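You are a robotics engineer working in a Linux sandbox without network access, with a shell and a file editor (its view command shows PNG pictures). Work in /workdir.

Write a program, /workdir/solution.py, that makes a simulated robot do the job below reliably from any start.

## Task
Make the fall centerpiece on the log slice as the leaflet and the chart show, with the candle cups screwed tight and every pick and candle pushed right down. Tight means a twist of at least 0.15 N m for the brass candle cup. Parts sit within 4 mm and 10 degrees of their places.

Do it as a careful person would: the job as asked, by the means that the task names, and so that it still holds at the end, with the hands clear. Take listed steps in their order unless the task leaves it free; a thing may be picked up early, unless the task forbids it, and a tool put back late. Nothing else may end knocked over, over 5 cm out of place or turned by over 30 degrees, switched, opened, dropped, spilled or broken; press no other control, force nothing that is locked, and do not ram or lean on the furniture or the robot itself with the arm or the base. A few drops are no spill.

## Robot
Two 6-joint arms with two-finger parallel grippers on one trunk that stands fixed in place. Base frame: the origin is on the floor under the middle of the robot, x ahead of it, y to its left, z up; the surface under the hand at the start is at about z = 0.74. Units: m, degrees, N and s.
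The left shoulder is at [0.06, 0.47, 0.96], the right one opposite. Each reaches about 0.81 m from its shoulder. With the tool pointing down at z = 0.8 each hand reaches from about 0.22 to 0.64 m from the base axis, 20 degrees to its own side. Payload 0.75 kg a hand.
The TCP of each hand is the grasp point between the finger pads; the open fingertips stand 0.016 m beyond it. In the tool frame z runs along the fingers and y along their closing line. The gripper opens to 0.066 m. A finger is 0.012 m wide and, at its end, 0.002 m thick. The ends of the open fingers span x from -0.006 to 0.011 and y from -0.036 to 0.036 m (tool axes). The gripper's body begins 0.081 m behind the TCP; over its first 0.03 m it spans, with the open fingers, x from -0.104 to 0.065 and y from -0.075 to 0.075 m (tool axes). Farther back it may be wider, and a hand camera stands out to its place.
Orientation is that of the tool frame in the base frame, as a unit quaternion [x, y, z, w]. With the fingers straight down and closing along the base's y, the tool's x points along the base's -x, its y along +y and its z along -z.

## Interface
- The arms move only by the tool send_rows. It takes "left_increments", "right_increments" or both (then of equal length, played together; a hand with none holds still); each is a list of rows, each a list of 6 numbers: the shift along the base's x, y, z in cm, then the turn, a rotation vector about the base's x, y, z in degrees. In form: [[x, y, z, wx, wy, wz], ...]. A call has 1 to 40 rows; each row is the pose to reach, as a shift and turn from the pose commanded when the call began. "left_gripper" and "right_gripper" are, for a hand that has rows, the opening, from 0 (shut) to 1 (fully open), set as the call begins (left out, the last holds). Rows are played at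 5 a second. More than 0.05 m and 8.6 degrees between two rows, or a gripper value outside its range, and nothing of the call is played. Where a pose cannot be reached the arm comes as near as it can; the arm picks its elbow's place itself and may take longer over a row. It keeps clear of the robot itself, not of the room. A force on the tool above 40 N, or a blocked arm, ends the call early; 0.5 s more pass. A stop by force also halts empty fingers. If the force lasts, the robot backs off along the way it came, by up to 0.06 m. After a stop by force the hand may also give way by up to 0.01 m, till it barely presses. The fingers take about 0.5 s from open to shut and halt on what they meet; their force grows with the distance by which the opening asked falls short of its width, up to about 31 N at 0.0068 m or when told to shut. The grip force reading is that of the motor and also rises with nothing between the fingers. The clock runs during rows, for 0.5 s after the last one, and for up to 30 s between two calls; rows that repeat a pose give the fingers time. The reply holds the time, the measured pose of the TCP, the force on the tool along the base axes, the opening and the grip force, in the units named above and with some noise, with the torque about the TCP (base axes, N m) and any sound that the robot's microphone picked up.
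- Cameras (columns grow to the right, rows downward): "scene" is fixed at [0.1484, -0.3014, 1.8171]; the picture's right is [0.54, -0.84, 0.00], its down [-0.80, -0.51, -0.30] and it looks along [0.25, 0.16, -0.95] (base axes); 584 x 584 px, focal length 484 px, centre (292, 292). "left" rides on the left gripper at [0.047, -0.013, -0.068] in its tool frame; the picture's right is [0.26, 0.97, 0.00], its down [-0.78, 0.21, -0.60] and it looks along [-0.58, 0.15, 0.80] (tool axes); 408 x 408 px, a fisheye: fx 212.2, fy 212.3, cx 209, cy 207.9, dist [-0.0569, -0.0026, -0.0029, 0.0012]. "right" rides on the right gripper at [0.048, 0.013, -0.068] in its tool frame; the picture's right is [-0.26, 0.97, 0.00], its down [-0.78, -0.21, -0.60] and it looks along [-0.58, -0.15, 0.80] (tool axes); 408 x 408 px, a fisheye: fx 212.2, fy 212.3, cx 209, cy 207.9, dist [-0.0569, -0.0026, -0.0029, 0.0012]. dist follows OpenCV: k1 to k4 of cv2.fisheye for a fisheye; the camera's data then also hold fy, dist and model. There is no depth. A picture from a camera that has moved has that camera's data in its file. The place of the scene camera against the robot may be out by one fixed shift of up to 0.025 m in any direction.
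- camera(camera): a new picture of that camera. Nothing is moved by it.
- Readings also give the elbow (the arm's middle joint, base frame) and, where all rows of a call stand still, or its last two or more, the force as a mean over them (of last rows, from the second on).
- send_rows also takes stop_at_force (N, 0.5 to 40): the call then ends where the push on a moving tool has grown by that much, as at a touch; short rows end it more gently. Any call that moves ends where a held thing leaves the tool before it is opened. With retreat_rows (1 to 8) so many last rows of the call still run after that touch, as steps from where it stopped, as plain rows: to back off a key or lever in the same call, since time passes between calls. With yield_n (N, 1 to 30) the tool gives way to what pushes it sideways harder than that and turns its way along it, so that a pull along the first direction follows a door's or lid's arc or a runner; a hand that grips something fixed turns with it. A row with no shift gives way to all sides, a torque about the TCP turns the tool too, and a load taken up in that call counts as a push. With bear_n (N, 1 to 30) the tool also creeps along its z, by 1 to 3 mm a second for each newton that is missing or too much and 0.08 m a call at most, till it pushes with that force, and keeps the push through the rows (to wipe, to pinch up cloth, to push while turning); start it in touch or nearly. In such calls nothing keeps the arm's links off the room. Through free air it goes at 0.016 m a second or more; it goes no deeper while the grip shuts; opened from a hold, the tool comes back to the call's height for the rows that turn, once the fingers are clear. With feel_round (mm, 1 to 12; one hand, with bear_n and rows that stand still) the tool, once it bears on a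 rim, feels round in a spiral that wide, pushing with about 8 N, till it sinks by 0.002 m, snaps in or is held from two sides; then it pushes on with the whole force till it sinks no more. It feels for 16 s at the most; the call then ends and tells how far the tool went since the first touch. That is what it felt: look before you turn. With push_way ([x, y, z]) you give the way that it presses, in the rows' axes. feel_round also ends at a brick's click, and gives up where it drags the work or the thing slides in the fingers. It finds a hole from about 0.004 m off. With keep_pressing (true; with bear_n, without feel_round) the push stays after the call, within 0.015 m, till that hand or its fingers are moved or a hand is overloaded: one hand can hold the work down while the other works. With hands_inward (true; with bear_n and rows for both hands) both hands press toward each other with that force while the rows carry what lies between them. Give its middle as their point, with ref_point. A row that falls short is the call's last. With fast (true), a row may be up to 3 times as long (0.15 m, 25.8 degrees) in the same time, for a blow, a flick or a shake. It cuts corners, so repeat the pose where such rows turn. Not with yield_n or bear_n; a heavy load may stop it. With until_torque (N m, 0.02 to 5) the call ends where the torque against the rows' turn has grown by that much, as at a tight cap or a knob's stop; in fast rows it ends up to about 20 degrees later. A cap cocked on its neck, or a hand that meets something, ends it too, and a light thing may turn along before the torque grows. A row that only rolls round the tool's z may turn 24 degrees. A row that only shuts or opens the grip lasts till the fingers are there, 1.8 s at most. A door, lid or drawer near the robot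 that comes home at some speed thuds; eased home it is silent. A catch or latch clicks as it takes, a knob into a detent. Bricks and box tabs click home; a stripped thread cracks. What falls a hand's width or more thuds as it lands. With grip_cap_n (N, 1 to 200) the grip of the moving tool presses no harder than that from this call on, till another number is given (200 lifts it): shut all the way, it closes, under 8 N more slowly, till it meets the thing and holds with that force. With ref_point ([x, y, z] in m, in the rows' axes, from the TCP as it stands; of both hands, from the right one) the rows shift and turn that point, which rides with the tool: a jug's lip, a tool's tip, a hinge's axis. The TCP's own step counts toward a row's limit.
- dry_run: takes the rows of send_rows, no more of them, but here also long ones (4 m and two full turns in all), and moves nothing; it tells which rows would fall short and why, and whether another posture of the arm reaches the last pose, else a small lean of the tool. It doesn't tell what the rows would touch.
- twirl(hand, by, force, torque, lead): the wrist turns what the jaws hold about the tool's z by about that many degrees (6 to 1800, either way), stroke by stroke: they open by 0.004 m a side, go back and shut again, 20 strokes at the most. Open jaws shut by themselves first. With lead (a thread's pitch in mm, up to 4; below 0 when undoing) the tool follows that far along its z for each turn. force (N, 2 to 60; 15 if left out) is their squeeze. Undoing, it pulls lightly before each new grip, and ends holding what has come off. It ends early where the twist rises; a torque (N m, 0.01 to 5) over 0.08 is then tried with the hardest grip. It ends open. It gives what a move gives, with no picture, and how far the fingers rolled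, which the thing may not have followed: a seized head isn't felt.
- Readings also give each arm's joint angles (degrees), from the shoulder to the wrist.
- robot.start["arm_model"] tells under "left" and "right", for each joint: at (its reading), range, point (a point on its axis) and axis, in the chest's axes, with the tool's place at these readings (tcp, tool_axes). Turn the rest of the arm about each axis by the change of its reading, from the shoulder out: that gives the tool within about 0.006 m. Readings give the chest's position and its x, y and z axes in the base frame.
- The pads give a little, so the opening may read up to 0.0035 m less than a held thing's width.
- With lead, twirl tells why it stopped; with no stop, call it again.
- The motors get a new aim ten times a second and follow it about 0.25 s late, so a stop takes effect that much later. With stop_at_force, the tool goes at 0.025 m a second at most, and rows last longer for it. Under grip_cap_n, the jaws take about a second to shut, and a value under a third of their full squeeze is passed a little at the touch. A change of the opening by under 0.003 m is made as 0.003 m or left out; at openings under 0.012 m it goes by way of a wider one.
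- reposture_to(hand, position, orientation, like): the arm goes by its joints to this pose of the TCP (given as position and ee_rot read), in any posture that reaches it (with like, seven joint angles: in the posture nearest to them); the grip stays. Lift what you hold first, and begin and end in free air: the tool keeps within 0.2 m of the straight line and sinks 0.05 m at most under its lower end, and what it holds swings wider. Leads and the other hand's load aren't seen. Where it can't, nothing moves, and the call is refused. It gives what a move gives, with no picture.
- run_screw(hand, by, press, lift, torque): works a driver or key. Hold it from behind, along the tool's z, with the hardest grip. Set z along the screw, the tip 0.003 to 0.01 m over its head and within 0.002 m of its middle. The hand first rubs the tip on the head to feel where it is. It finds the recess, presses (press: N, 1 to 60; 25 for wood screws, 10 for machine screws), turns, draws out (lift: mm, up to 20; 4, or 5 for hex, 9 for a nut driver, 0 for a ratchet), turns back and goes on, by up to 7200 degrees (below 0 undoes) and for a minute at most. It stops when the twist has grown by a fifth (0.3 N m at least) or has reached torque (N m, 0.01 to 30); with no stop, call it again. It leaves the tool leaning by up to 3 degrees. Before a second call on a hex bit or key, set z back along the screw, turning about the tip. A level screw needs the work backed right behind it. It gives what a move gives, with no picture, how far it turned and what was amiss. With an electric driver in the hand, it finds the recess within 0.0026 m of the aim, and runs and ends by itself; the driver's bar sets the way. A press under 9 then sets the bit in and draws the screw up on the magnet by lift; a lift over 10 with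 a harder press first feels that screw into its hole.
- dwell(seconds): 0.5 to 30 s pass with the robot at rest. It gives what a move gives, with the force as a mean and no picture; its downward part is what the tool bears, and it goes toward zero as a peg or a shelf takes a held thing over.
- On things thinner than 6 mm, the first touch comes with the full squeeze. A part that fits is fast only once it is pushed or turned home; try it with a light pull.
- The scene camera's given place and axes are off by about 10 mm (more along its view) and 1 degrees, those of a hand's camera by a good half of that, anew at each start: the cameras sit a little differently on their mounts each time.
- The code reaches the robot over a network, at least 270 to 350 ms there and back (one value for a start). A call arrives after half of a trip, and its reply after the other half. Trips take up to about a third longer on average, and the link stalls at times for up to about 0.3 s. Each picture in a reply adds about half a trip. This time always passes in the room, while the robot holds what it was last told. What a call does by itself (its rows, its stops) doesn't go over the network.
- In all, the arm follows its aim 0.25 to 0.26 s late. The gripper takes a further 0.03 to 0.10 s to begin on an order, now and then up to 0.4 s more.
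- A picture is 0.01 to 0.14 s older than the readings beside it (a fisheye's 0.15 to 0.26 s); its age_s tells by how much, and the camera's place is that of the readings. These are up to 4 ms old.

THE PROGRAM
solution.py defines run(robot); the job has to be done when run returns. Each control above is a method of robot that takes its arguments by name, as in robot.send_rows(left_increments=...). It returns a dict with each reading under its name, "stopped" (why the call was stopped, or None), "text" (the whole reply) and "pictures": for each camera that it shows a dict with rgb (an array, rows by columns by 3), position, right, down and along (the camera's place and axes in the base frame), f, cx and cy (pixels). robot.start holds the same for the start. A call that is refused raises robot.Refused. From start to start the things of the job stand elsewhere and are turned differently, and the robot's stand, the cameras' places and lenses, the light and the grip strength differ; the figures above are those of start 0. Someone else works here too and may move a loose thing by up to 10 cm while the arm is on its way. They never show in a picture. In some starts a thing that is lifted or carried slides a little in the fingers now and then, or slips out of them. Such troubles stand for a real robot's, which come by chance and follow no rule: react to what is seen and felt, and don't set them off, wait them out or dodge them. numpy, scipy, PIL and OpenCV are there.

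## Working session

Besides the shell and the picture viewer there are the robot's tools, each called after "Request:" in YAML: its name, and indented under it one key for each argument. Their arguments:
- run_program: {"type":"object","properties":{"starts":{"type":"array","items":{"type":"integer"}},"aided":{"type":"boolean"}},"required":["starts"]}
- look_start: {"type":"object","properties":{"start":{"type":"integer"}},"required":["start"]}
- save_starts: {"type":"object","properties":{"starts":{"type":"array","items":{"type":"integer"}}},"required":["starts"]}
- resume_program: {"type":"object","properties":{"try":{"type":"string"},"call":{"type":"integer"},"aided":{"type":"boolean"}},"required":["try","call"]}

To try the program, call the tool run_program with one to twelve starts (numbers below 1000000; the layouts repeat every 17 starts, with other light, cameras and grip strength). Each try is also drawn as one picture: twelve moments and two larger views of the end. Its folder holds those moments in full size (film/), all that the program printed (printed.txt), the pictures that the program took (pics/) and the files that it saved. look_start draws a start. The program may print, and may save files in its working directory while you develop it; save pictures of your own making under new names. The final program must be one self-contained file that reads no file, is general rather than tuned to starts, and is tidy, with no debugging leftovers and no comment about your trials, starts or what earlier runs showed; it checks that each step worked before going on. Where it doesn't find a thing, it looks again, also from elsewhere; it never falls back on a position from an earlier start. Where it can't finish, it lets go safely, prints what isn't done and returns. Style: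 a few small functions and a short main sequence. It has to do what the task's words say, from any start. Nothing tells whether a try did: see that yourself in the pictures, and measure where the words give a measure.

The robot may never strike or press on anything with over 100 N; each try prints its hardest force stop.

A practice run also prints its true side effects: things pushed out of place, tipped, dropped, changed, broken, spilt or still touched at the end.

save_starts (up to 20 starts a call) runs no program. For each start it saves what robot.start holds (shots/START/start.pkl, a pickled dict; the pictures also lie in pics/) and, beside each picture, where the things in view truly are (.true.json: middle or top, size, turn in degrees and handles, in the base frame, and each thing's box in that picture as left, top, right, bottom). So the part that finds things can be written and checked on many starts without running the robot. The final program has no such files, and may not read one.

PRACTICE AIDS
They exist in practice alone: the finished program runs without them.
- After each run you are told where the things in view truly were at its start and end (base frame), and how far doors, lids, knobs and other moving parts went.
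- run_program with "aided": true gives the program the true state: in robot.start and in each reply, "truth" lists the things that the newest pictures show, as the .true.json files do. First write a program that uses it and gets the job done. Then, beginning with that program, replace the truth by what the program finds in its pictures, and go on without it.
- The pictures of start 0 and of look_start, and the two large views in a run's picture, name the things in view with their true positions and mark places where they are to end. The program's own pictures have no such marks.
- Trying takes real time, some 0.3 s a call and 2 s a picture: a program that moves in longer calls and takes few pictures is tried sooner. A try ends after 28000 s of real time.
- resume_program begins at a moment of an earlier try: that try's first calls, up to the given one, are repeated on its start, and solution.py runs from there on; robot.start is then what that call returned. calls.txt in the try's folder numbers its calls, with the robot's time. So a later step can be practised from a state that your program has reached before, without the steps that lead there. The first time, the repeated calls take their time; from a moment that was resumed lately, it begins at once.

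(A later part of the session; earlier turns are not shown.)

View /tmp/g0.png

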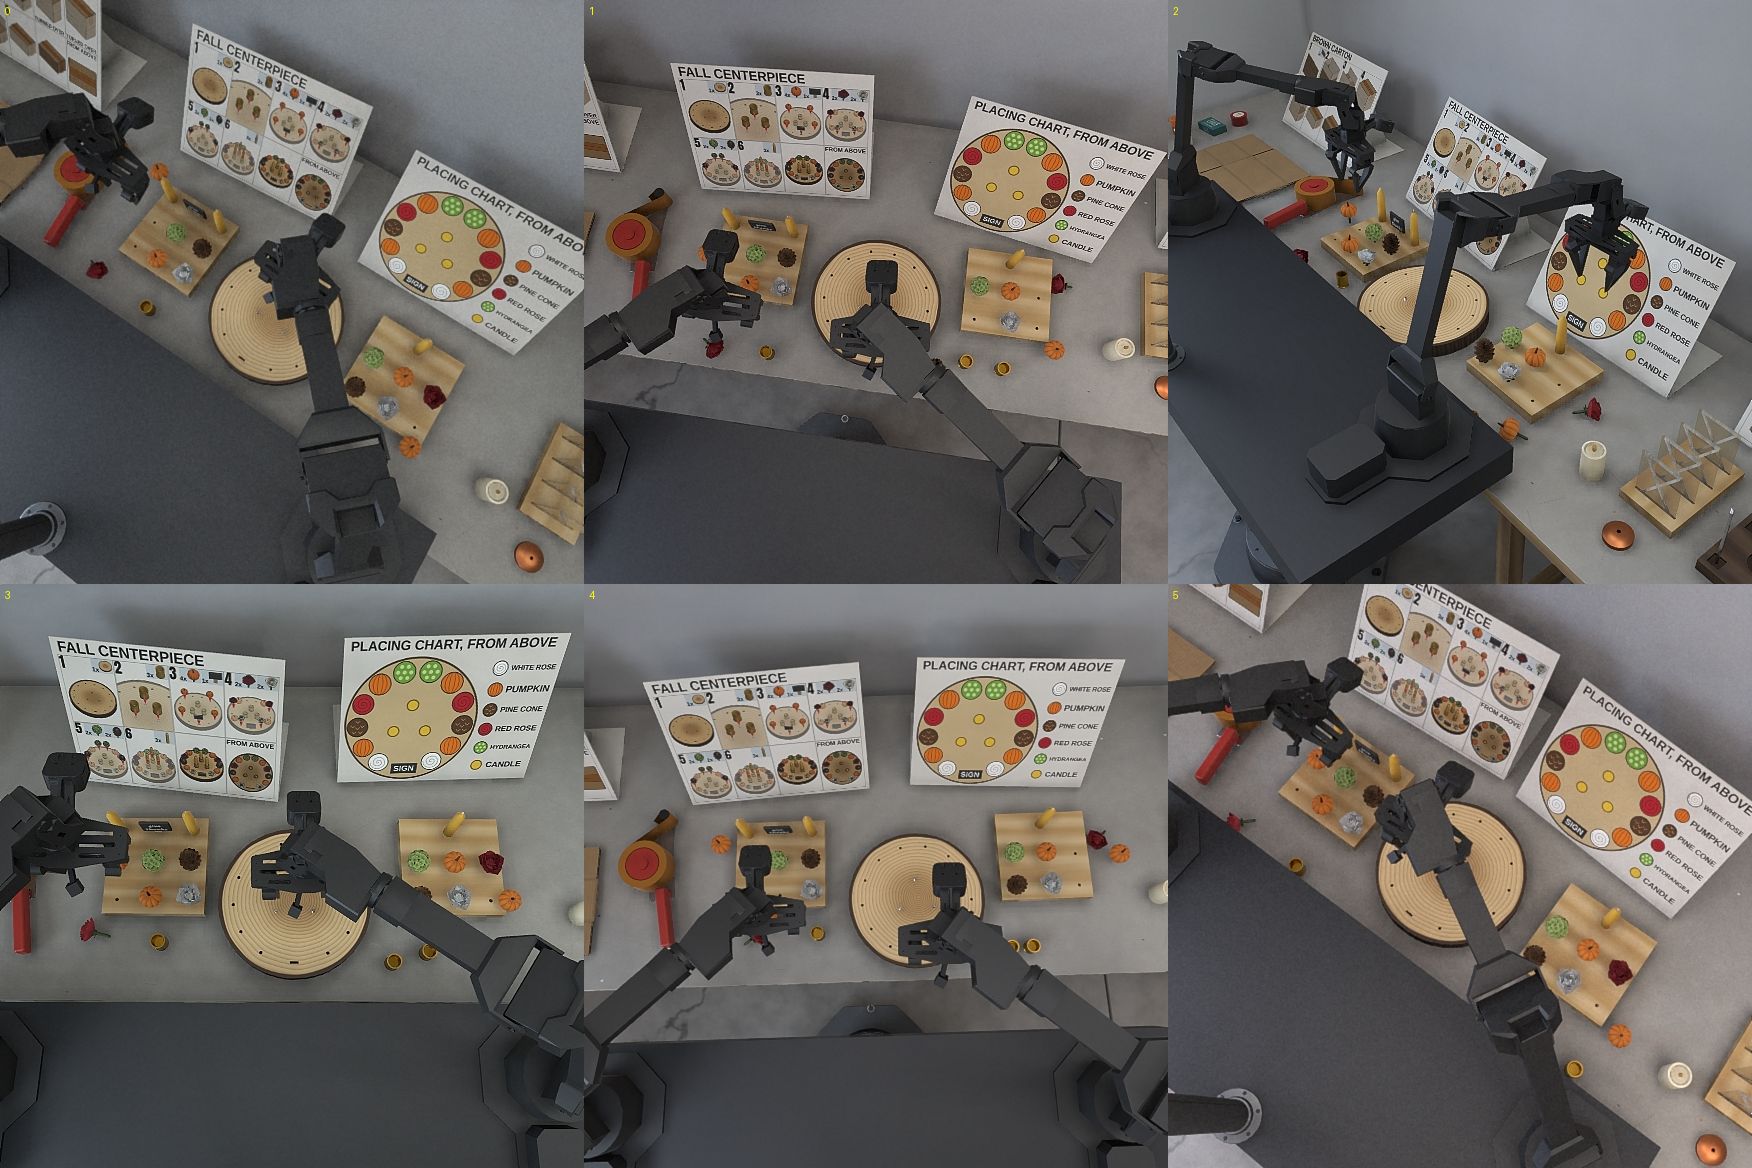

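View /tmp/g1.png

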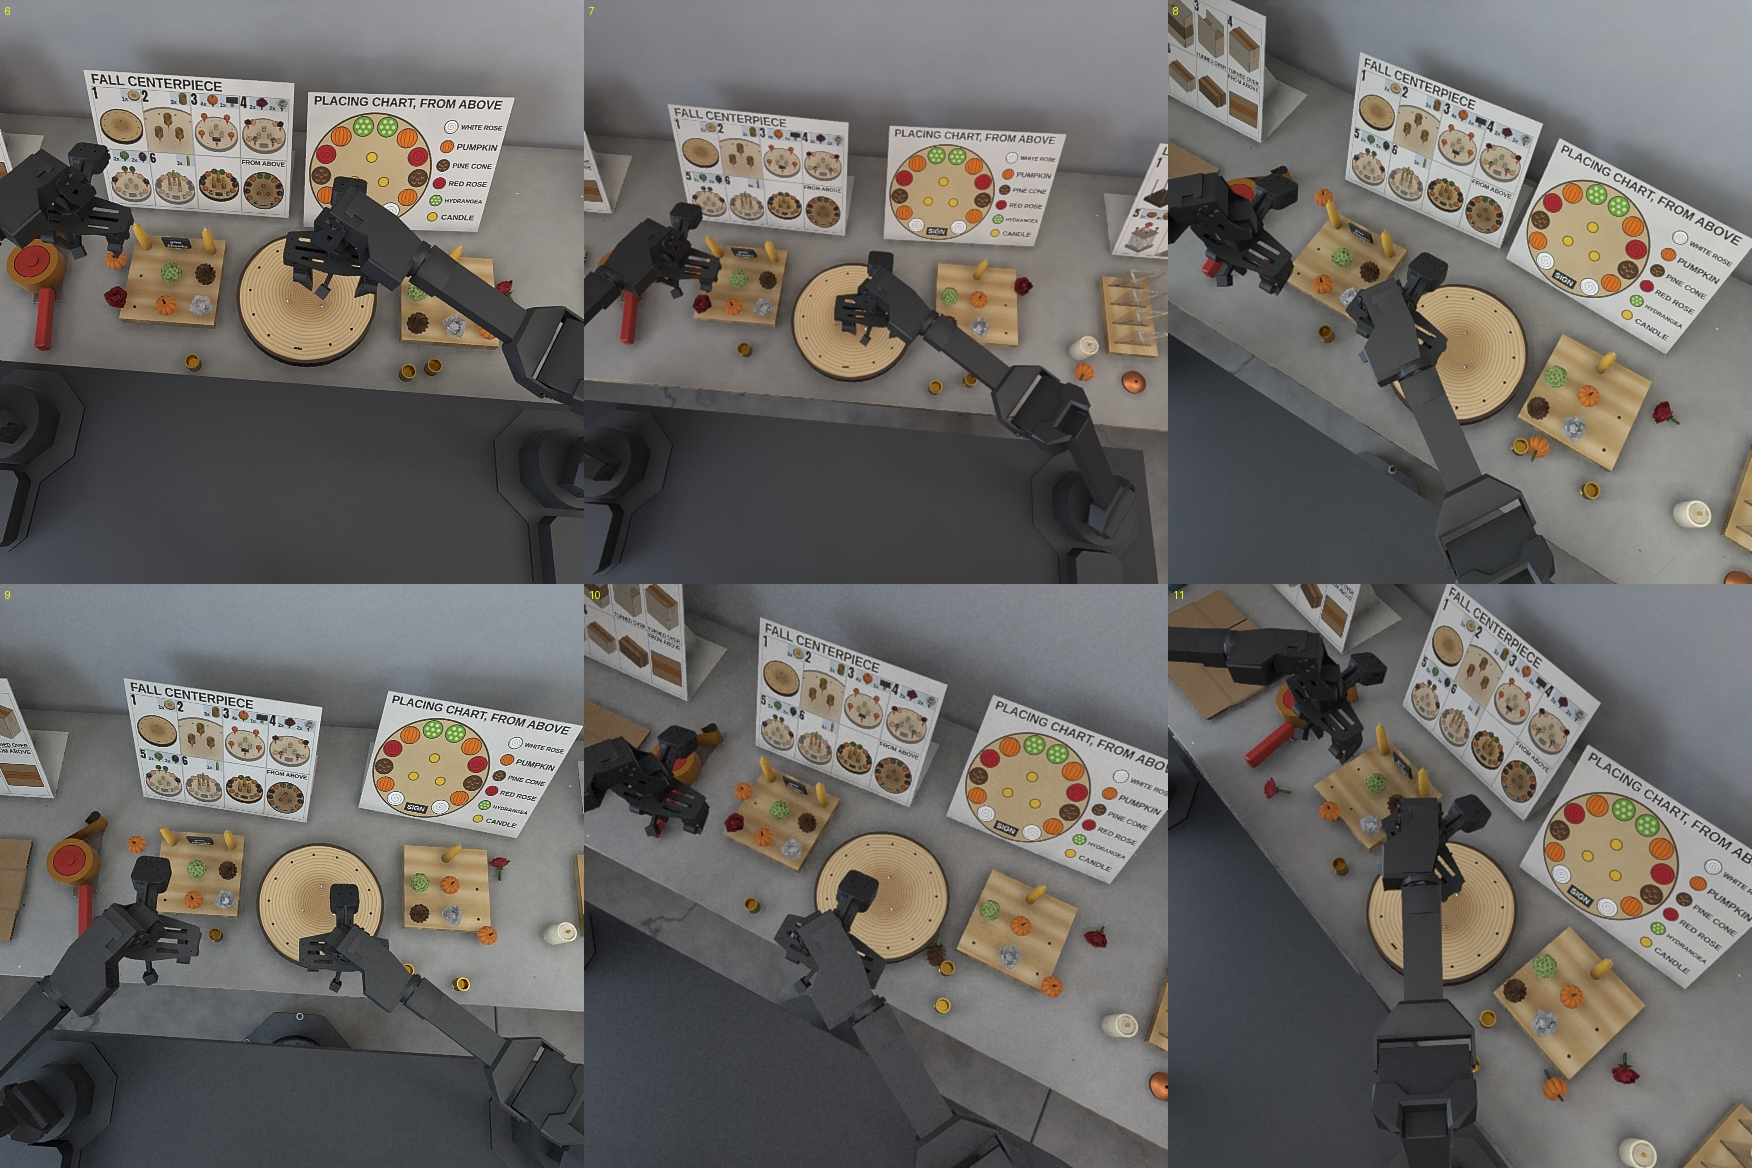

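View /tmp/g2.png

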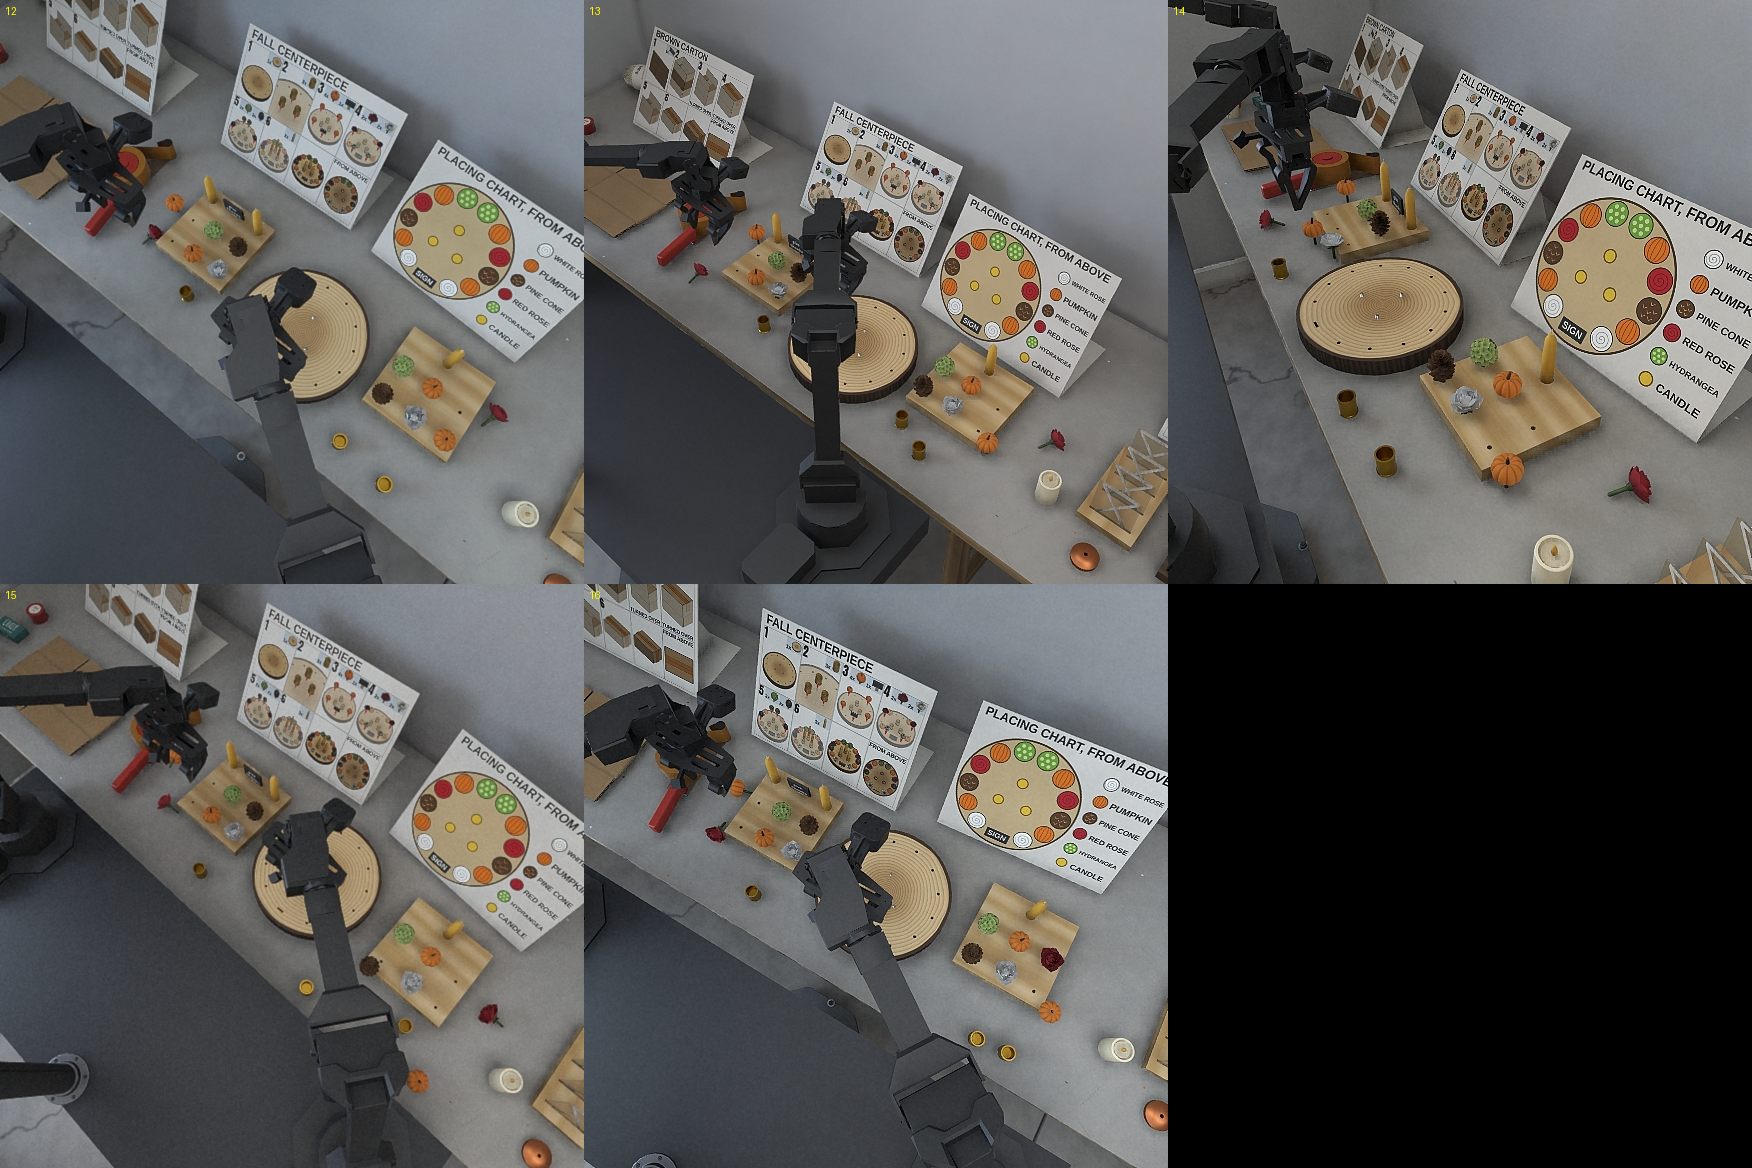

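```bash
cd /workdir; cat > /tmp/tab.py <<'E'
import json,pickle
for s in range(17):
    seen={}
    for c in ['scene','left','right']:
        for t in json.load(open(f'shots/{s}/pics/000_{c}.true.json'))['things']:
            seen[(t['name'],tuple(t.get('centre',t.get('top',[]))))]=t
    d=pickle.load(open(f'shots/{s}/start.pkl','rb'))
    print('==',s,len(seen),'cam',d['pictures']['scene']['position'],d['pictures']['scene']['f'],'L',d['left_position'],'R',d['right_position'],'chest',d['chest position'])
    for k,t in sorted(seen.items()):
        if s<2 or 'log' in k[0] or 'cup' in k[0] or t['tilt']>5 or t['foot_top_z'][0]<0.743 or 'sign' in k[0] or not any(w in k[0] for w in ['pick','candle']):
            print('  ',t['name'][:22].ljust(22),t['centre'],t['yaw'],t['tilt'],t['foot_top_z'], t['size'] if s<2 else '',{a:b for a,b in t.items() if a not in('name','centre','size','yaw','tilt','foot_top_z','box')} or '')
E
python3 /tmp/tab.py
```

```text
== 0 16 cam [ 0.1484 -0.3014  1.8171] 483.9 L [0.3655, 0.2027, 1.0112] R [0.3843, -0.1603, 0.9581] chest [0.0001, -0.0001, 0.96]
   drilled log slice      [0.369, -0.123, 0.76] -94.0 0 [0.74, 0.78] [0.299, 0.299, 0.04] 
   green hydrangea pick   [0.4, -0.348, 0.783] -90.0 0 [0.748, 0.817] [0.045, 0.045, 0.069] 
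   green hydrangea pick   [0.4, 0.17, 0.783] 67.0 0 [0.748, 0.817] [0.045, 0.045, 0.069] 
   little chalk sign      [0.471, 0.17, 0.782] -90.0 2 [0.748, 0.815] [0.058, 0.006, 0.067] 
   orange pumpkin pick    [0.287, -0.5, 0.774] 1.0 0 [0.74, 0.807] [0.043, 0.044, 0.067] 
   orange pumpkin pick    [0.328, 0.17, 0.782] 20.0 0 [0.748, 0.815] [0.043, 0.044, 0.067] 
   orange pumpkin pick    [0.4, -0.42, 0.782] -43.0 0 [0.748, 0.815] [0.043, 0.044, 0.067] 
   orange pumpkin pick    [0.508, 0.307, 0.774] 43.0 0 [0.74, 0.807] [0.043, 0.044, 0.067] 
   pine cone pick         [0.327, -0.347, 0.787] 51.0 3 [0.747, 0.827] [0.044, 0.044, 0.078] 
   pine cone pick         [0.4, 0.097, 0.787] -74.0 1 [0.747, 0.826] [0.044, 0.044, 0.078] 
   red rose pick          [0.241, 0.294, 0.753] 104.0 64 [0.713, 0.793] [0.05, 0.049, 0.058] 
   red rose pick          [0.398, -0.492, 0.777] 4.0 3 [0.746, 0.808] [0.05, 0.049, 0.058] 
   white rose pick        [0.329, -0.421, 0.777] 145.0 2 [0.747, 0.807] [0.05, 0.049, 0.058] 
   white rose pick        [0.33, 0.098, 0.777] -168.0 3 [0.746, 0.808] [0.05, 0.049, 0.058] 
   yellow taper candle    [0.472, -0.42, 0.807] -90.0 0 [0.748, 0.867] [0.021, 0.021, 0.119] 
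   yellow taper candle    [0.472, 0.098, 0.807] -90.0 0 [0.748, 0.867] [0.021, 0.021, 0.119] 
== 1 16 cam [ 0.2363 -0.0943  1.8262] 474.4 L [0.3717, 0.1902, 0.9921] R [0.3393, -0.0942, 1.0331] chest [0.0, -0.0, 0.96]
   drilled log slice      [0.487, -0.07, 0.76] -89.0 0 [0.74, 0.78] [0.299, 0.299, 0.04] 
   green hydrangea pick   [0.55, -0.298, 0.783] -90.0 0 [0.748, 0.817] [0.045, 0.045, 0.069] 
   green hydrangea pick   [0.55, 0.22, 0.783] 67.0 0 [0.748, 0.817] [0.045, 0.045, 0.069] 
   little chalk sign      [0.621, 0.22, 0.782] -90.0 2 [0.748, 0.815] [0.058, 0.006, 0.067] 
   orange pumpkin pick    [0.431, -0.479, 0.774] -178.0 2 [0.739, 0.808] [0.043, 0.044, 0.067] 
   orange pumpkin pick    [0.478, 0.22, 0.782] 20.0 0 [0.748, 0.815] [0.043, 0.044, 0.067] 
   orange pumpkin pick    [0.54, 0.335, 0.774] -86.0 0 [0.74, 0.807] [0.043, 0.044, 0.067] 
   orange pumpkin pick    [0.55, -0.37, 0.782] -43.0 0 [0.748, 0.815] [0.043, 0.044, 0.067] 
   pine cone pick         [0.346, -0.206, 0.762] 40.0 95 [0.731, 0.793] [0.044, 0.044, 0.078] 
   pine cone pick         [0.551, 0.147, 0.787] -74.0 1 [0.747, 0.826] [0.044, 0.044, 0.078] 
   red rose pick          [0.335, 0.288, 0.753] 139.0 67 [0.712, 0.794] [0.05, 0.049, 0.058] 
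   red rose pick          [0.592, -0.502, 0.753] -51.0 64 [0.713, 0.793] [0.05, 0.049, 0.058] 
   white rose pick        [0.479, -0.371, 0.777] 145.0 2 [0.747, 0.807] [0.05, 0.049, 0.058] 
   white rose pick        [0.48, 0.148, 0.777] -168.0 3 [0.746, 0.808] [0.05, 0.049, 0.058] 
   yellow taper candle    [0.622, -0.37, 0.807] -90.0 0 [0.748, 0.867] [0.021, 0.021, 0.119] 
   yellow taper candle    [0.622, 0.148, 0.807] -90.0 0 [0.748, 0.867] [0.021, 0.021, 0.119] 
== 2 16 cam [-0.4569 -1.2649  1.8787] 802.3 L [0.3278, 0.1317, 0.9836] R [0.4982, -0.4688, 0.9755] chest [-0.0001, -0.0002, 0.9597]
   drilled log slice      [0.342, -0.114, 0.76] -84.0 0 [0.74, 0.78]  
   little chalk sign      [0.471, 0.17, 0.782] -90.0 2 [0.748, 0.815]  
   orange pumpkin pick    [0.25, -0.521, 0.757] -108.0 62 [0.715, 0.799]  
   orange pumpkin pick    [0.418, 0.319, 0.774] -148.0 0 [0.74, 0.807]  
   red rose pick          [0.23, 0.249, 0.753] 91.0 64 [0.713, 0.793]  
   red rose pick          [0.4, -0.569, 0.753] 159.0 64 [0.713, 0.793]  
== 3 16 cam [ 0.127  -0.0555  1.8209] 543.1 L [0.346, 0.2353, 1.0739] R [0.3447, -0.0713, 0.98] chest [0.0, 0.0001, 0.9601]
   drilled log slice      [0.375, -0.057, 0.76] -90.0 0 [0.74, 0.78]  
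   little chalk sign      [0.521, 0.22, 0.782] -90.0 2 [0.748, 0.815]  
   orange pumpkin pick    [0.375, -0.473, 0.774] 161.0 0 [0.74, 0.807]  
   red rose pick          [0.313, 0.332, 0.753] -69.0 64 [0.713, 0.793]  
== 4 16 cam [ 0.2544 -0.0693  1.8502] 501.5 L [0.3881, 0.1537, 0.9584] R [0.3197, -0.1498, 1.0345] chest [-0.0002, 0.0001, 0.9599]
   drilled log slice      [0.459, -0.132, 0.76] -89.0 0 [0.74, 0.78]  
   little chalk sign      [0.621, 0.17, 0.782] -90.0 2 [0.748, 0.815]  
   orange pumpkin pick    [0.429, 0.187, 0.757] -21.0 62 [0.715, 0.8]  
   orange pumpkin pick    [0.542, -0.583, 0.774] -23.0 0 [0.74, 0.807]  
   orange pumpkin pick    [0.596, 0.302, 0.774] 39.0 0 [0.74, 0.807]  
   red rose pick          [0.387, 0.231, 0.753] 152.0 64 [0.713, 0.793]  
   red rose pick          [0.59, -0.559, 0.753] -17.0 64 [0.713, 0.793]  
== 5 16 cam [ 0.0061 -0.2646  2.1297] 723.8 L [0.3383, 0.245, 1.0268] R [0.2883, -0.0111, 1.0404] chest [0.0001, 0.0001, 0.96]
   drilled log slice      [0.376, -0.015, 0.76] -96.0 0 [0.74, 0.78]  
   little chalk sign      [0.471, 0.27, 0.782] -90.0 2 [0.748, 0.815]  
   orange pumpkin pick    [0.303, -0.455, 0.774] 121.0 0 [0.74, 0.807]  
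   red rose pick          [0.208, 0.388, 0.753] 47.0 67 [0.712, 0.794]  
== 6 16 cam [-0.0245 -0.0086  1.7865] 509.7 L [0.3275, 0.3252, 1.0345] R [0.2829, -0.0554, 1.0567] chest [-0.0, -0.0002, 0.96]
   drilled log slice      [0.382, -0.018, 0.76] -94.0 0 [0.74, 0.78]  
   little chalk sign      [0.471, 0.27, 0.782] -90.0 2 [0.748, 0.815]  
   orange pumpkin pick    [0.427, 0.398, 0.774] -166.0 0 [0.74, 0.807]  
   red rose pick          [0.339, 0.382, 0.769] 164.0 13 [0.733, 0.804]  
   red rose pick          [0.424, -0.451, 0.753] -59.0 67 [0.712, 0.794]  
== 7 16 cam [ 0.0653 -0.0371  1.843 ] 466.0 L [0.4017, 0.3452, 0.9869] R [0.3507, -0.023, 0.9559] chest [0.0, 0.0001, 0.96]
   drilled log slice      [0.43, 0.032, 0.76] -92.0 0 [0.74, 0.78]  
   little chalk sign      [0.571, 0.32, 0.782] -90.0 2 [0.748, 0.815]  
   orange pumpkin pick    [0.346, -0.523, 0.764] 96.0 125 [0.72, 0.807]  
   orange pumpkin pick    [0.51, 0.428, 0.774] 147.0 0 [0.74, 0.807]  
   red rose pick          [0.549, -0.391, 0.766] -21.0 30 [0.724, 0.807]  
== 8 16 cam [ 0.1736 -0.2832  1.7942] 527.6 L [0.3119, 0.168, 1.0734] R [0.3448, -0.0711, 1.0175] chest [0.0002, -0.0002, 0.96]
   drilled log slice      [0.454, -0.096, 0.76] -90.0 0 [0.74, 0.78]  
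   little chalk sign      [0.571, 0.22, 0.782] -90.0 2 [0.748, 0.815]  
   orange pumpkin pick    [0.364, -0.331, 0.764] 135.0 125 [0.72, 0.807]  
   orange pumpkin pick    [0.611, 0.356, 0.774] -40.0 0 [0.74, 0.807]  
   red rose pick          [0.406, 0.355, 0.752] 106.0 66 [0.712, 0.792]  
   red rose pick          [0.555, -0.528, 0.753] -9.0 67 [0.712, 0.794]  
== 9 16 cam [0.2473 0.0205 1.8251] 459.7 L [0.3378, 0.2466, 1.0813] R [0.3472, -0.0507, 0.9567] chest [-0.0001, 0.0, 0.96]
   drilled log slice      [0.491, -0.022, 0.76] -94.0 0 [0.74, 0.78]  
   little chalk sign      [0.621, 0.27, 0.782] -90.0 2 [0.748, 0.815]  
   orange pumpkin pick    [0.439, -0.405, 0.774] -39.0 2 [0.739, 0.808]  
   orange pumpkin pick    [0.606, 0.424, 0.774] 160.0 0 [0.74, 0.807]  
   red rose pick          [0.4, 0.378, 0.753] 57.0 67 [0.712, 0.794]  
   red rose pick          [0.607, -0.454, 0.753] -93.0 67 [0.712, 0.794]  
== 10 16 cam [ 0.2181 -0.2219  1.8123] 483.7 L [0.3798, 0.2686, 1.0227] R [0.2739, -0.0921, 1.0549] chest [0.0001, 0.0001, 0.9599]
   drilled log slice      [0.484, -0.074, 0.76] -89.0 0 [0.74, 0.78]  
   little chalk sign      [0.621, 0.22, 0.782] -90.0 2 [0.748, 0.815]  
   orange pumpkin pick    [0.463, -0.475, 0.774] -105.0 4 [0.738, 0.809]  
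   orange pumpkin pick    [0.559, 0.326, 0.774] -152.0 0 [0.74, 0.807]  
   pine cone pick         [0.43, -0.235, 0.769] 124.0 124 [0.722, 0.816]  
   red rose pick          [0.622, -0.535, 0.753] 64.0 67 [0.712, 0.794]  
== 11 16 cam [ 0.1725 -0.3839  1.7887] 540.5 L [0.3723, 0.1898, 1.0204] R [0.3414, -0.0855, 0.9871] chest [-0.0, -0.0, 0.96]
   drilled log slice      [0.382, -0.08, 0.76] -89.0 0 [0.74, 0.78]  
   little chalk sign      [0.521, 0.22, 0.782] -90.0 2 [0.748, 0.815]  
   orange pumpkin pick    [0.324, -0.459, 0.757] 16.0 62 [0.715, 0.799]  
   orange pumpkin pick    [0.337, 0.236, 0.774] -112.0 2 [0.739, 0.808]  
   orange pumpkin pick    [0.467, 0.346, 0.774] -37.0 0 [0.74, 0.807]  
   red rose pick          [0.284, 0.369, 0.753] -5.0 64 [0.713, 0.793]  
   red rose pick          [0.445, -0.522, 0.753] 68.0 64 [0.713, 0.793]  
== 12 16 cam [ 0.205  -0.2196  1.7951] 493.5 L [0.3866, 0.2918, 1.0647] R [0.3462, -0.0616, 1.0217] chest [-0.0, -0.0001, 0.9599]
   drilled log slice      [0.486, -0.033, 0.76] -96.0 0 [0.74, 0.78]  
   little chalk sign      [0.621, 0.27, 0.782] -90.0 2 [0.748, 0.815]  
   orange pumpkin pick    [0.554, 0.401, 0.774] -114.0 0 [0.74, 0.807]  
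   red rose pick          [0.458, 0.398, 0.754] 156.0 61 [0.718, 0.79]  
   red rose pick          [0.586, -0.451, 0.753] -117.0 67 [0.712, 0.794]  
== 13 16 cam [-0.4237 -0.9827  2.1643] 802.3 L [0.2792, 0.0763, 1.0655] R [0.3643, -0.2039, 1.0215] chest [0.0, -0.0, 0.9601]
   drilled log slice      [0.436, -0.186, 0.76] -89.0 0 [0.74, 0.78]  
   little chalk sign      [0.571, 0.12, 0.782] -90.0 2 [0.748, 0.815]  
   orange pumpkin pick    [0.408, -0.578, 0.774] -62.0 4 [0.739, 0.809]  
   orange pumpkin pick    [0.548, 0.245, 0.774] -20.0 1 [0.739, 0.808]  
   red rose pick          [0.36, 0.27, 0.753] -154.0 64 [0.713, 0.793]  
   red rose pick          [0.512, -0.668, 0.753] -135.0 67 [0.712, 0.794]  
== 14 16 cam [ 0.1876 -0.8805  1.4315] 593.3 L [0.4198, 0.3143, 0.9812] R [0.3427, -0.0821, 1.0316] chest [-0.0, -0.0001, 0.9601]
   drilled log slice      [0.461, -0.077, 0.76] -89.0 0 [0.74, 0.78]  
   little chalk sign      [0.621, 0.22, 0.782] -90.0 2 [0.748, 0.815]  
   orange pumpkin pick    [0.425, 0.22, 0.774] 28.0 0 [0.74, 0.807]  
   orange pumpkin pick    [0.475, -0.493, 0.774] -123.0 0 [0.74, 0.807]  
   orange pumpkin pick    [0.549, 0.368, 0.774] 15.0 0 [0.74, 0.807]  
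   red rose pick          [0.363, 0.342, 0.753] 53.0 67 [0.712, 0.794]  
   red rose pick          [0.613, -0.575, 0.753] -119.0 67 [0.712, 0.794]  
   white rose pick        [0.444, 0.152, 0.769] -89.0 5 [0.738, 0.8]  
== 15 16 cam [ 0.1064 -0.3139  1.8176] 490.8 L [0.3519, 0.2261, 1.0109] R [0.3373, -0.1021, 0.9972] chest [0.0, 0.0001, 0.96]
   drilled log slice      [0.436, -0.062, 0.76] -91.0 0 [0.74, 0.78]  
   little chalk sign      [0.521, 0.22, 0.782] -90.0 2 [0.748, 0.815]  
   orange pumpkin pick    [0.237, -0.497, 0.774] -150.0 0 [0.74, 0.807]  
   orange pumpkin pick    [0.438, 0.424, 0.762] 63.0 97 [0.734, 0.789]  
   pine cone pick         [0.347, -0.286, 0.779] -109.0 0 [0.74, 0.818]  
   red rose pick          [0.334, 0.336, 0.753] -5.0 67 [0.712, 0.794]  
   red rose pick          [0.442, -0.547, 0.753] -51.0 64 [0.713, 0.793]  
== 16 16 cam [ 0.1787 -0.212   1.7877] 490.4 L [0.4072, 0.2618, 1.0351] R [0.3431, -0.0767, 1.0229] chest [0.0, -0.0, 0.9601]
   drilled log slice      [0.457, -0.07, 0.76] -85.0 0 [0.74, 0.78]  
   little chalk sign      [0.571, 0.22, 0.782] -90.0 2 [0.748, 0.815]  
   orange pumpkin pick    [0.404, -0.483, 0.774] 128.0 0 [0.74, 0.807]  
   orange pumpkin pick    [0.511, 0.356, 0.757] 159.0 66 [0.717, 0.796]  
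   red rose pick          [0.401, 0.338, 0.753] 90.0 67 [0.712, 0.794]  
```

Request:
look_start:
  start: 14

```text
time_s: 0.0
left_position: [0.4198, 0.3143, 0.9812]
left_ee_rot: [0.001, 1.0, 0.004, -0.009]
left_force: [-0.2, -0.1, -0.2]
left_ft_torque: [0.03, 0.06, -0.01]
left_gripper_width: 0.0659
left_grip_force: 0.0
left_joint angles: [23.4, 8.5, 0.0, 94.3, 0.0, 78.2, 23.2]
left_elbow: [0.1552, 0.4291, 1.2481]
right_position: [0.3427, -0.0821, 1.0316]
right_ee_rot: [-0.003, 1.0, -0.009, -0.006]
right_force: [0.0, -0.2, -0.7]
right_ft_torque: [0.0, -0.02, 0.02]
right_gripper_width: 0.0659
right_grip_force: 0.0
right_joint angles: [53.9, 26.2, 0.0, 58.4, 0.0, 96.7, 53.5]
right_elbow: [0.169, -0.32, 1.2031]
chest position: [-0.0, -0.0001, 0.9601]
chest axes: [[1.0, 0.0, 0.0], [0.0, 1.0, 0.0], [0.0, 0.0, 1.0]]
pictures: runs/002_start14/pics/000_scene.png, runs/002_start14/pics/000_right.png, runs/002_start14/pics/000_left.png
```

View /workdir/runs/002_start14/pics/000_scene.png

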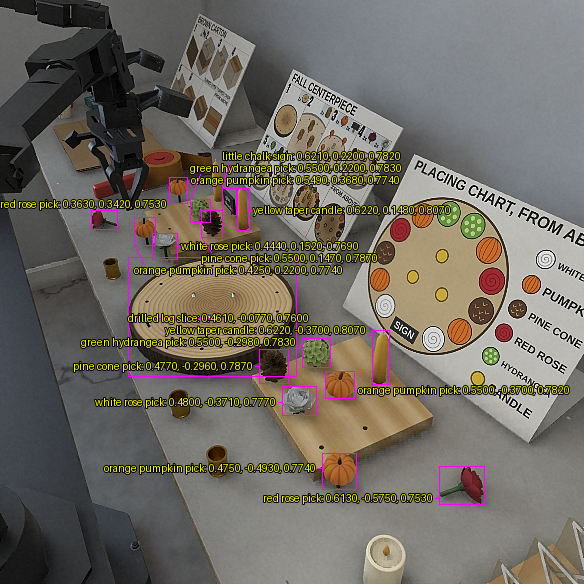

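```bash
cd /workdir; python3 -c "
from PIL import Image
im=Image.open('shots/14/pics/000_scene.png'); im.crop((60,130,520,540)).resize((1840,1640),Image.LANCZOS).save('/tmp/a.png')
im=Image.open('shots/3/pics/000_scene.png'); im.crop((40,40,584,230)).resize((544*3,190*3),Image.LANCZOS).save('/tmp/b.png')
"
```

```text
(no output)
```

View /tmp/a.png

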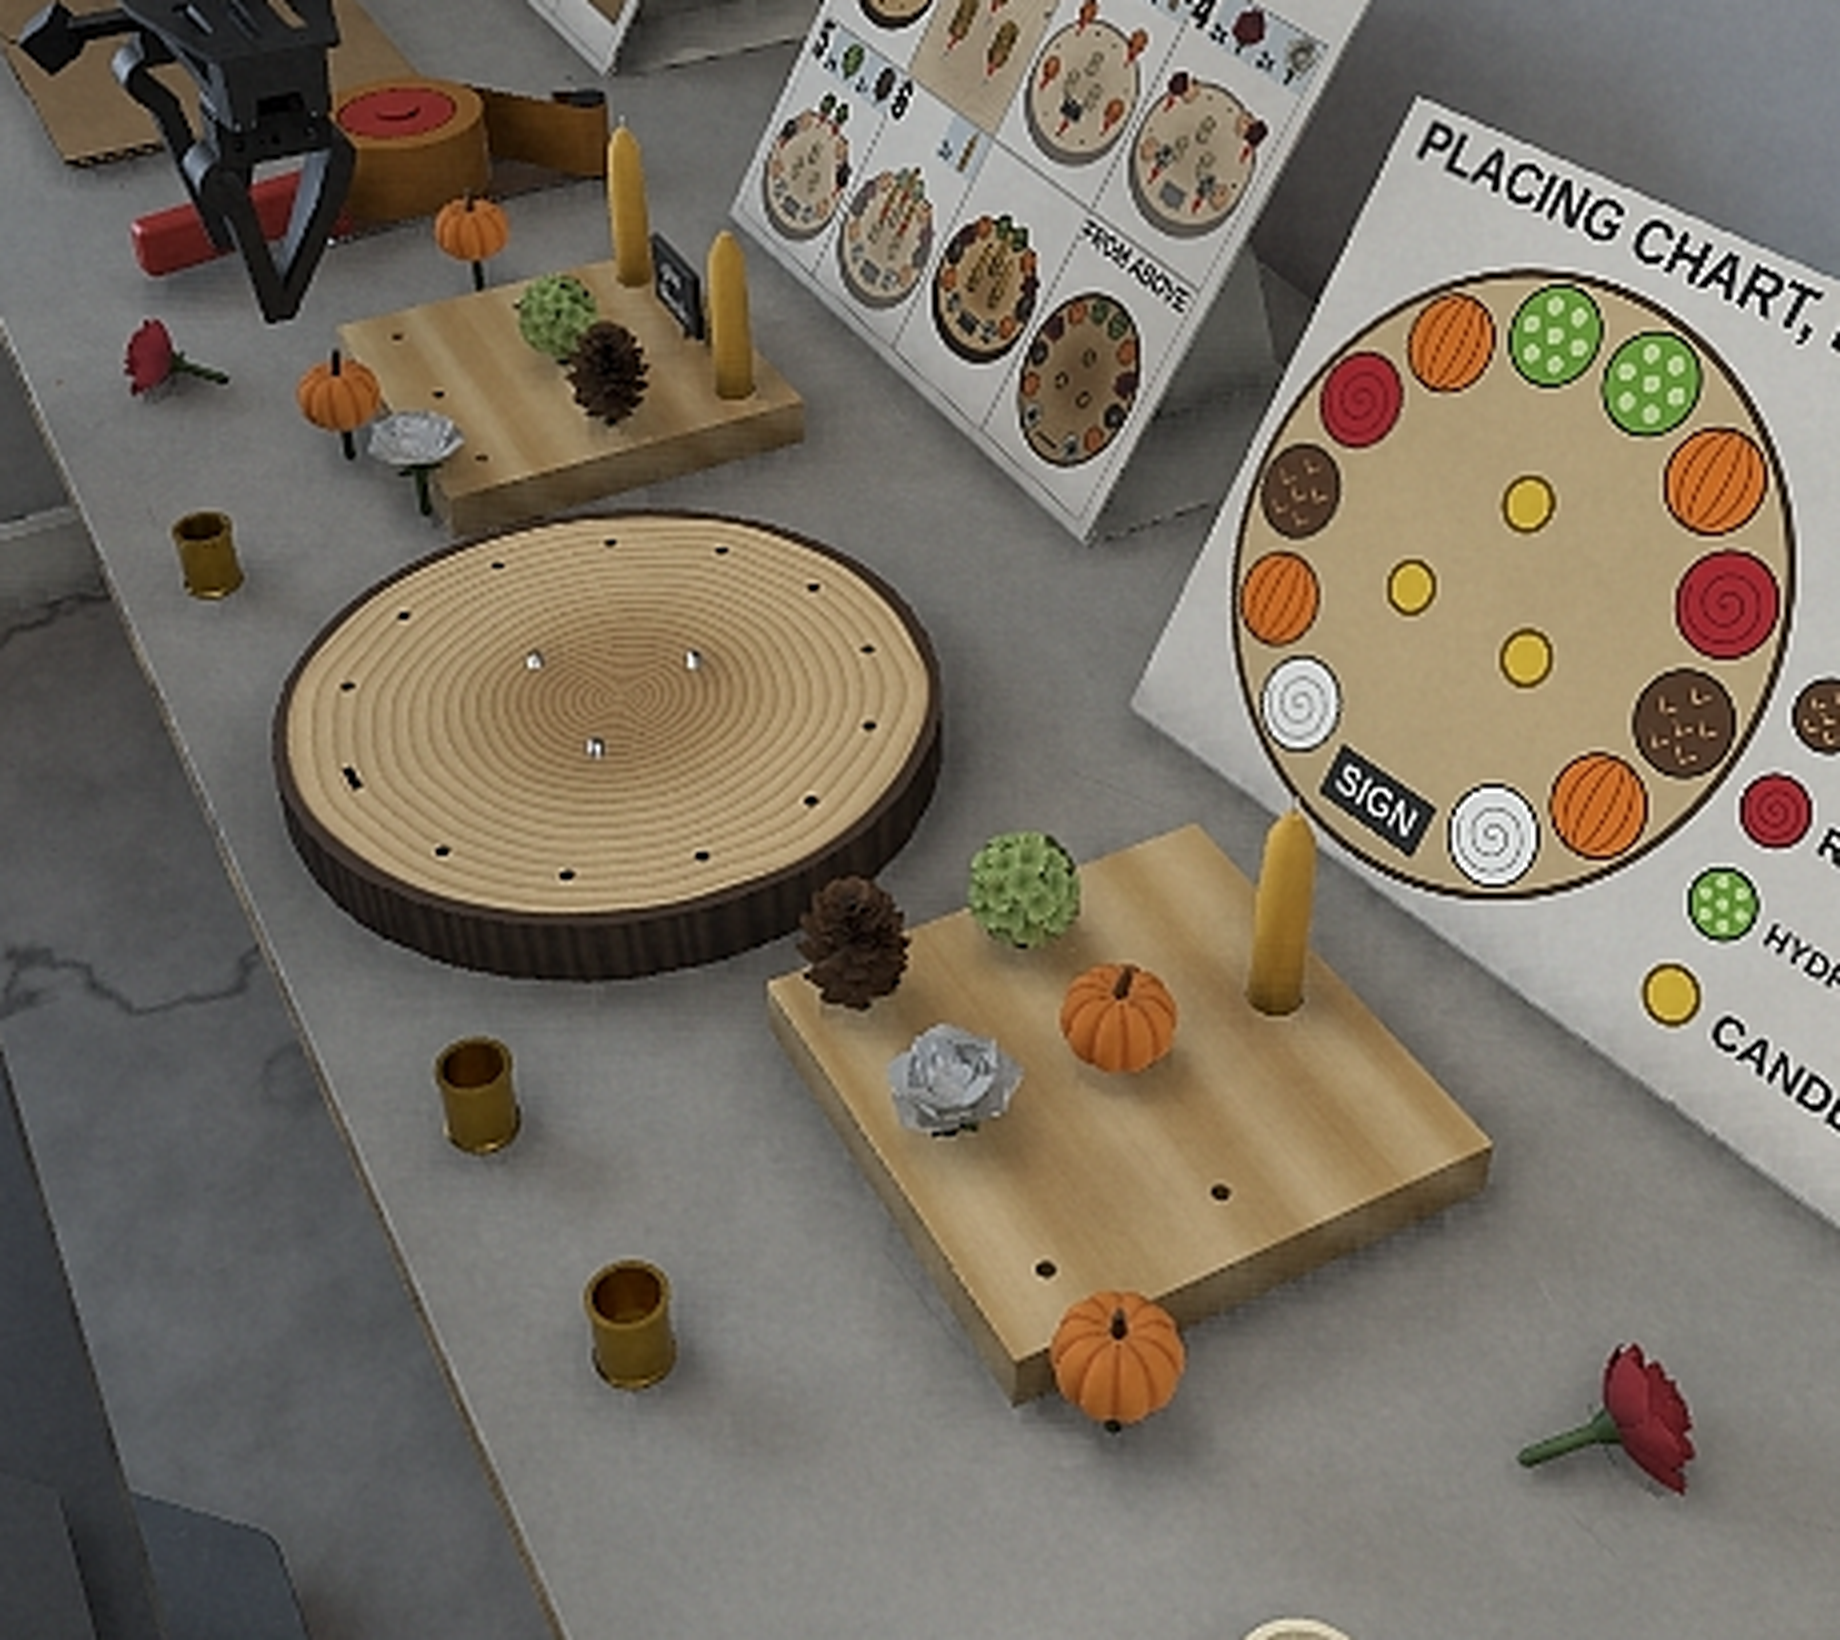

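View /tmp/b.png

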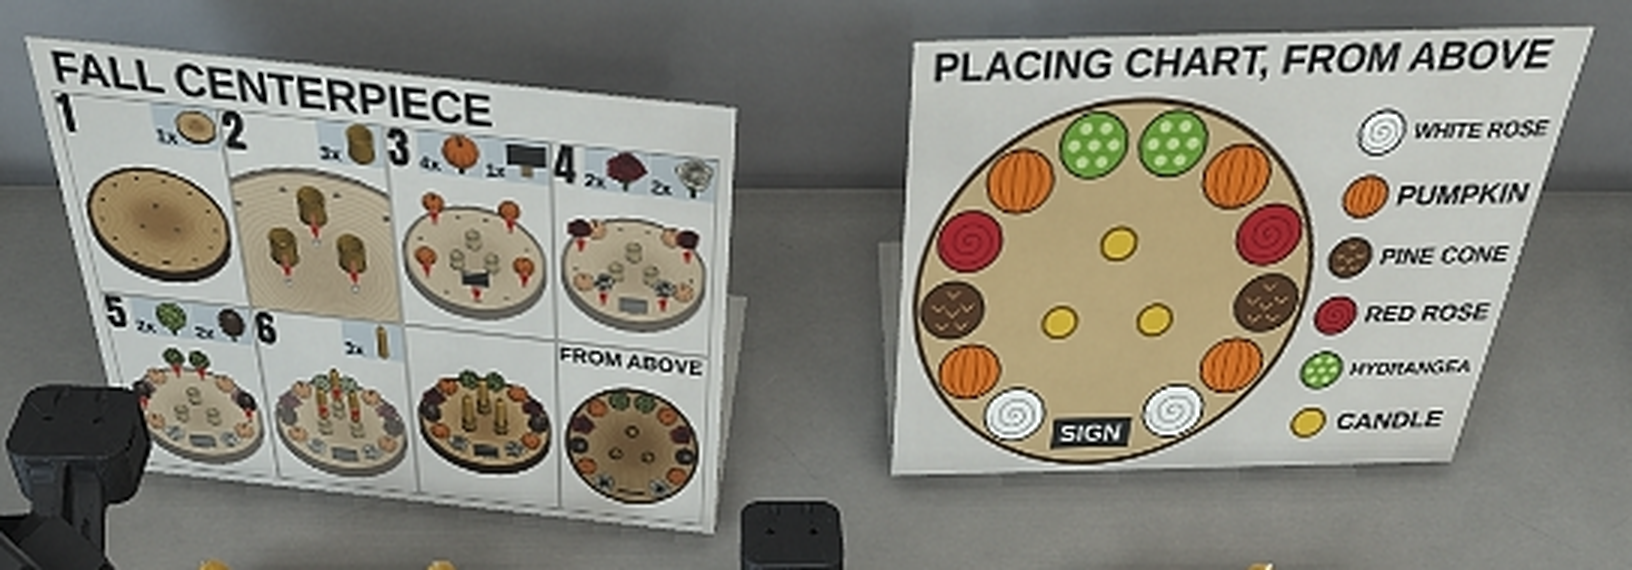

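```bash
cd /workdir; cat > solution.py <<'E'
import numpy as np, pickle, time, os, sys
from scipy.spatial.transform import Rotation as Rot
LOG=[]
def run(robot):
    print(os.getcwd(), os.path.exists('/workdir/shots'), os.cpu_count(), [a for a in dir(robot) if not a.startswith('_')])
    st={'r':robot.start}
    print(robot.start.keys())
    print(robot.start.get('truth'))
    def call(name,**k):
        t=time.time(); r=getattr(robot,name)(**k); LOG.append((name,k,r))
        print(name, round(time.time()-t,2), r.get('time_s'), list(r.get('pictures',{}).keys()), r.get('stopped'))
        if 'right_position' in r: st['r']=r
        return r
    def move(h,p,R):
        r=st['r']; p0=np.array(r[h+'_position']); R0=Rot.from_quat(r[h+'_ee_rot'])
        d=np.array(p)-p0; w=(R*R0.inv()).as_rotvec(degrees=True)
        n=int(max(np.linalg.norm(d)/0.03,np.linalg.norm(w)/7))+1
        rows=[list(np.r_[d*100,w]*(i+1)/n) for i in range(n)]
        r=call('send_rows',**{h+'_increments':rows+[rows[-1]]})
        print('  want',np.round(p,4),'got',r[h+'_position'],(Rot.from_quat(r[h+'_ee_rot'])*R.inv()).as_rotvec(degrees=True).round(2))
        return r
    D=Rot.from_quat([0,1,0,0])
    r=move('right',[0.40,-0.10,0.93],D); print(r['text'])
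    r=call('camera',camera='right'); print(r['text']); print(r.keys())
    move('right',[0.42,-0.10,0.86],D); call('camera',camera='right')
    move('right',[0.42,-0.10,0.82],D); call('camera',camera='right')
    move('right',[0.45,-0.40,0.93],D); call('camera',camera='right')
    move('right',[0.30,-0.40,0.93],D); call('camera',camera='right')
    move('left',[0.53,0.10,0.97],Rot.from_euler('y',-30,degrees=True)*D); call('camera',camera='left')
    call('camera',camera='scene')
    pickle.dump(LOG,open('log.pkl','wb'))
E
```

```text
(no output)
```

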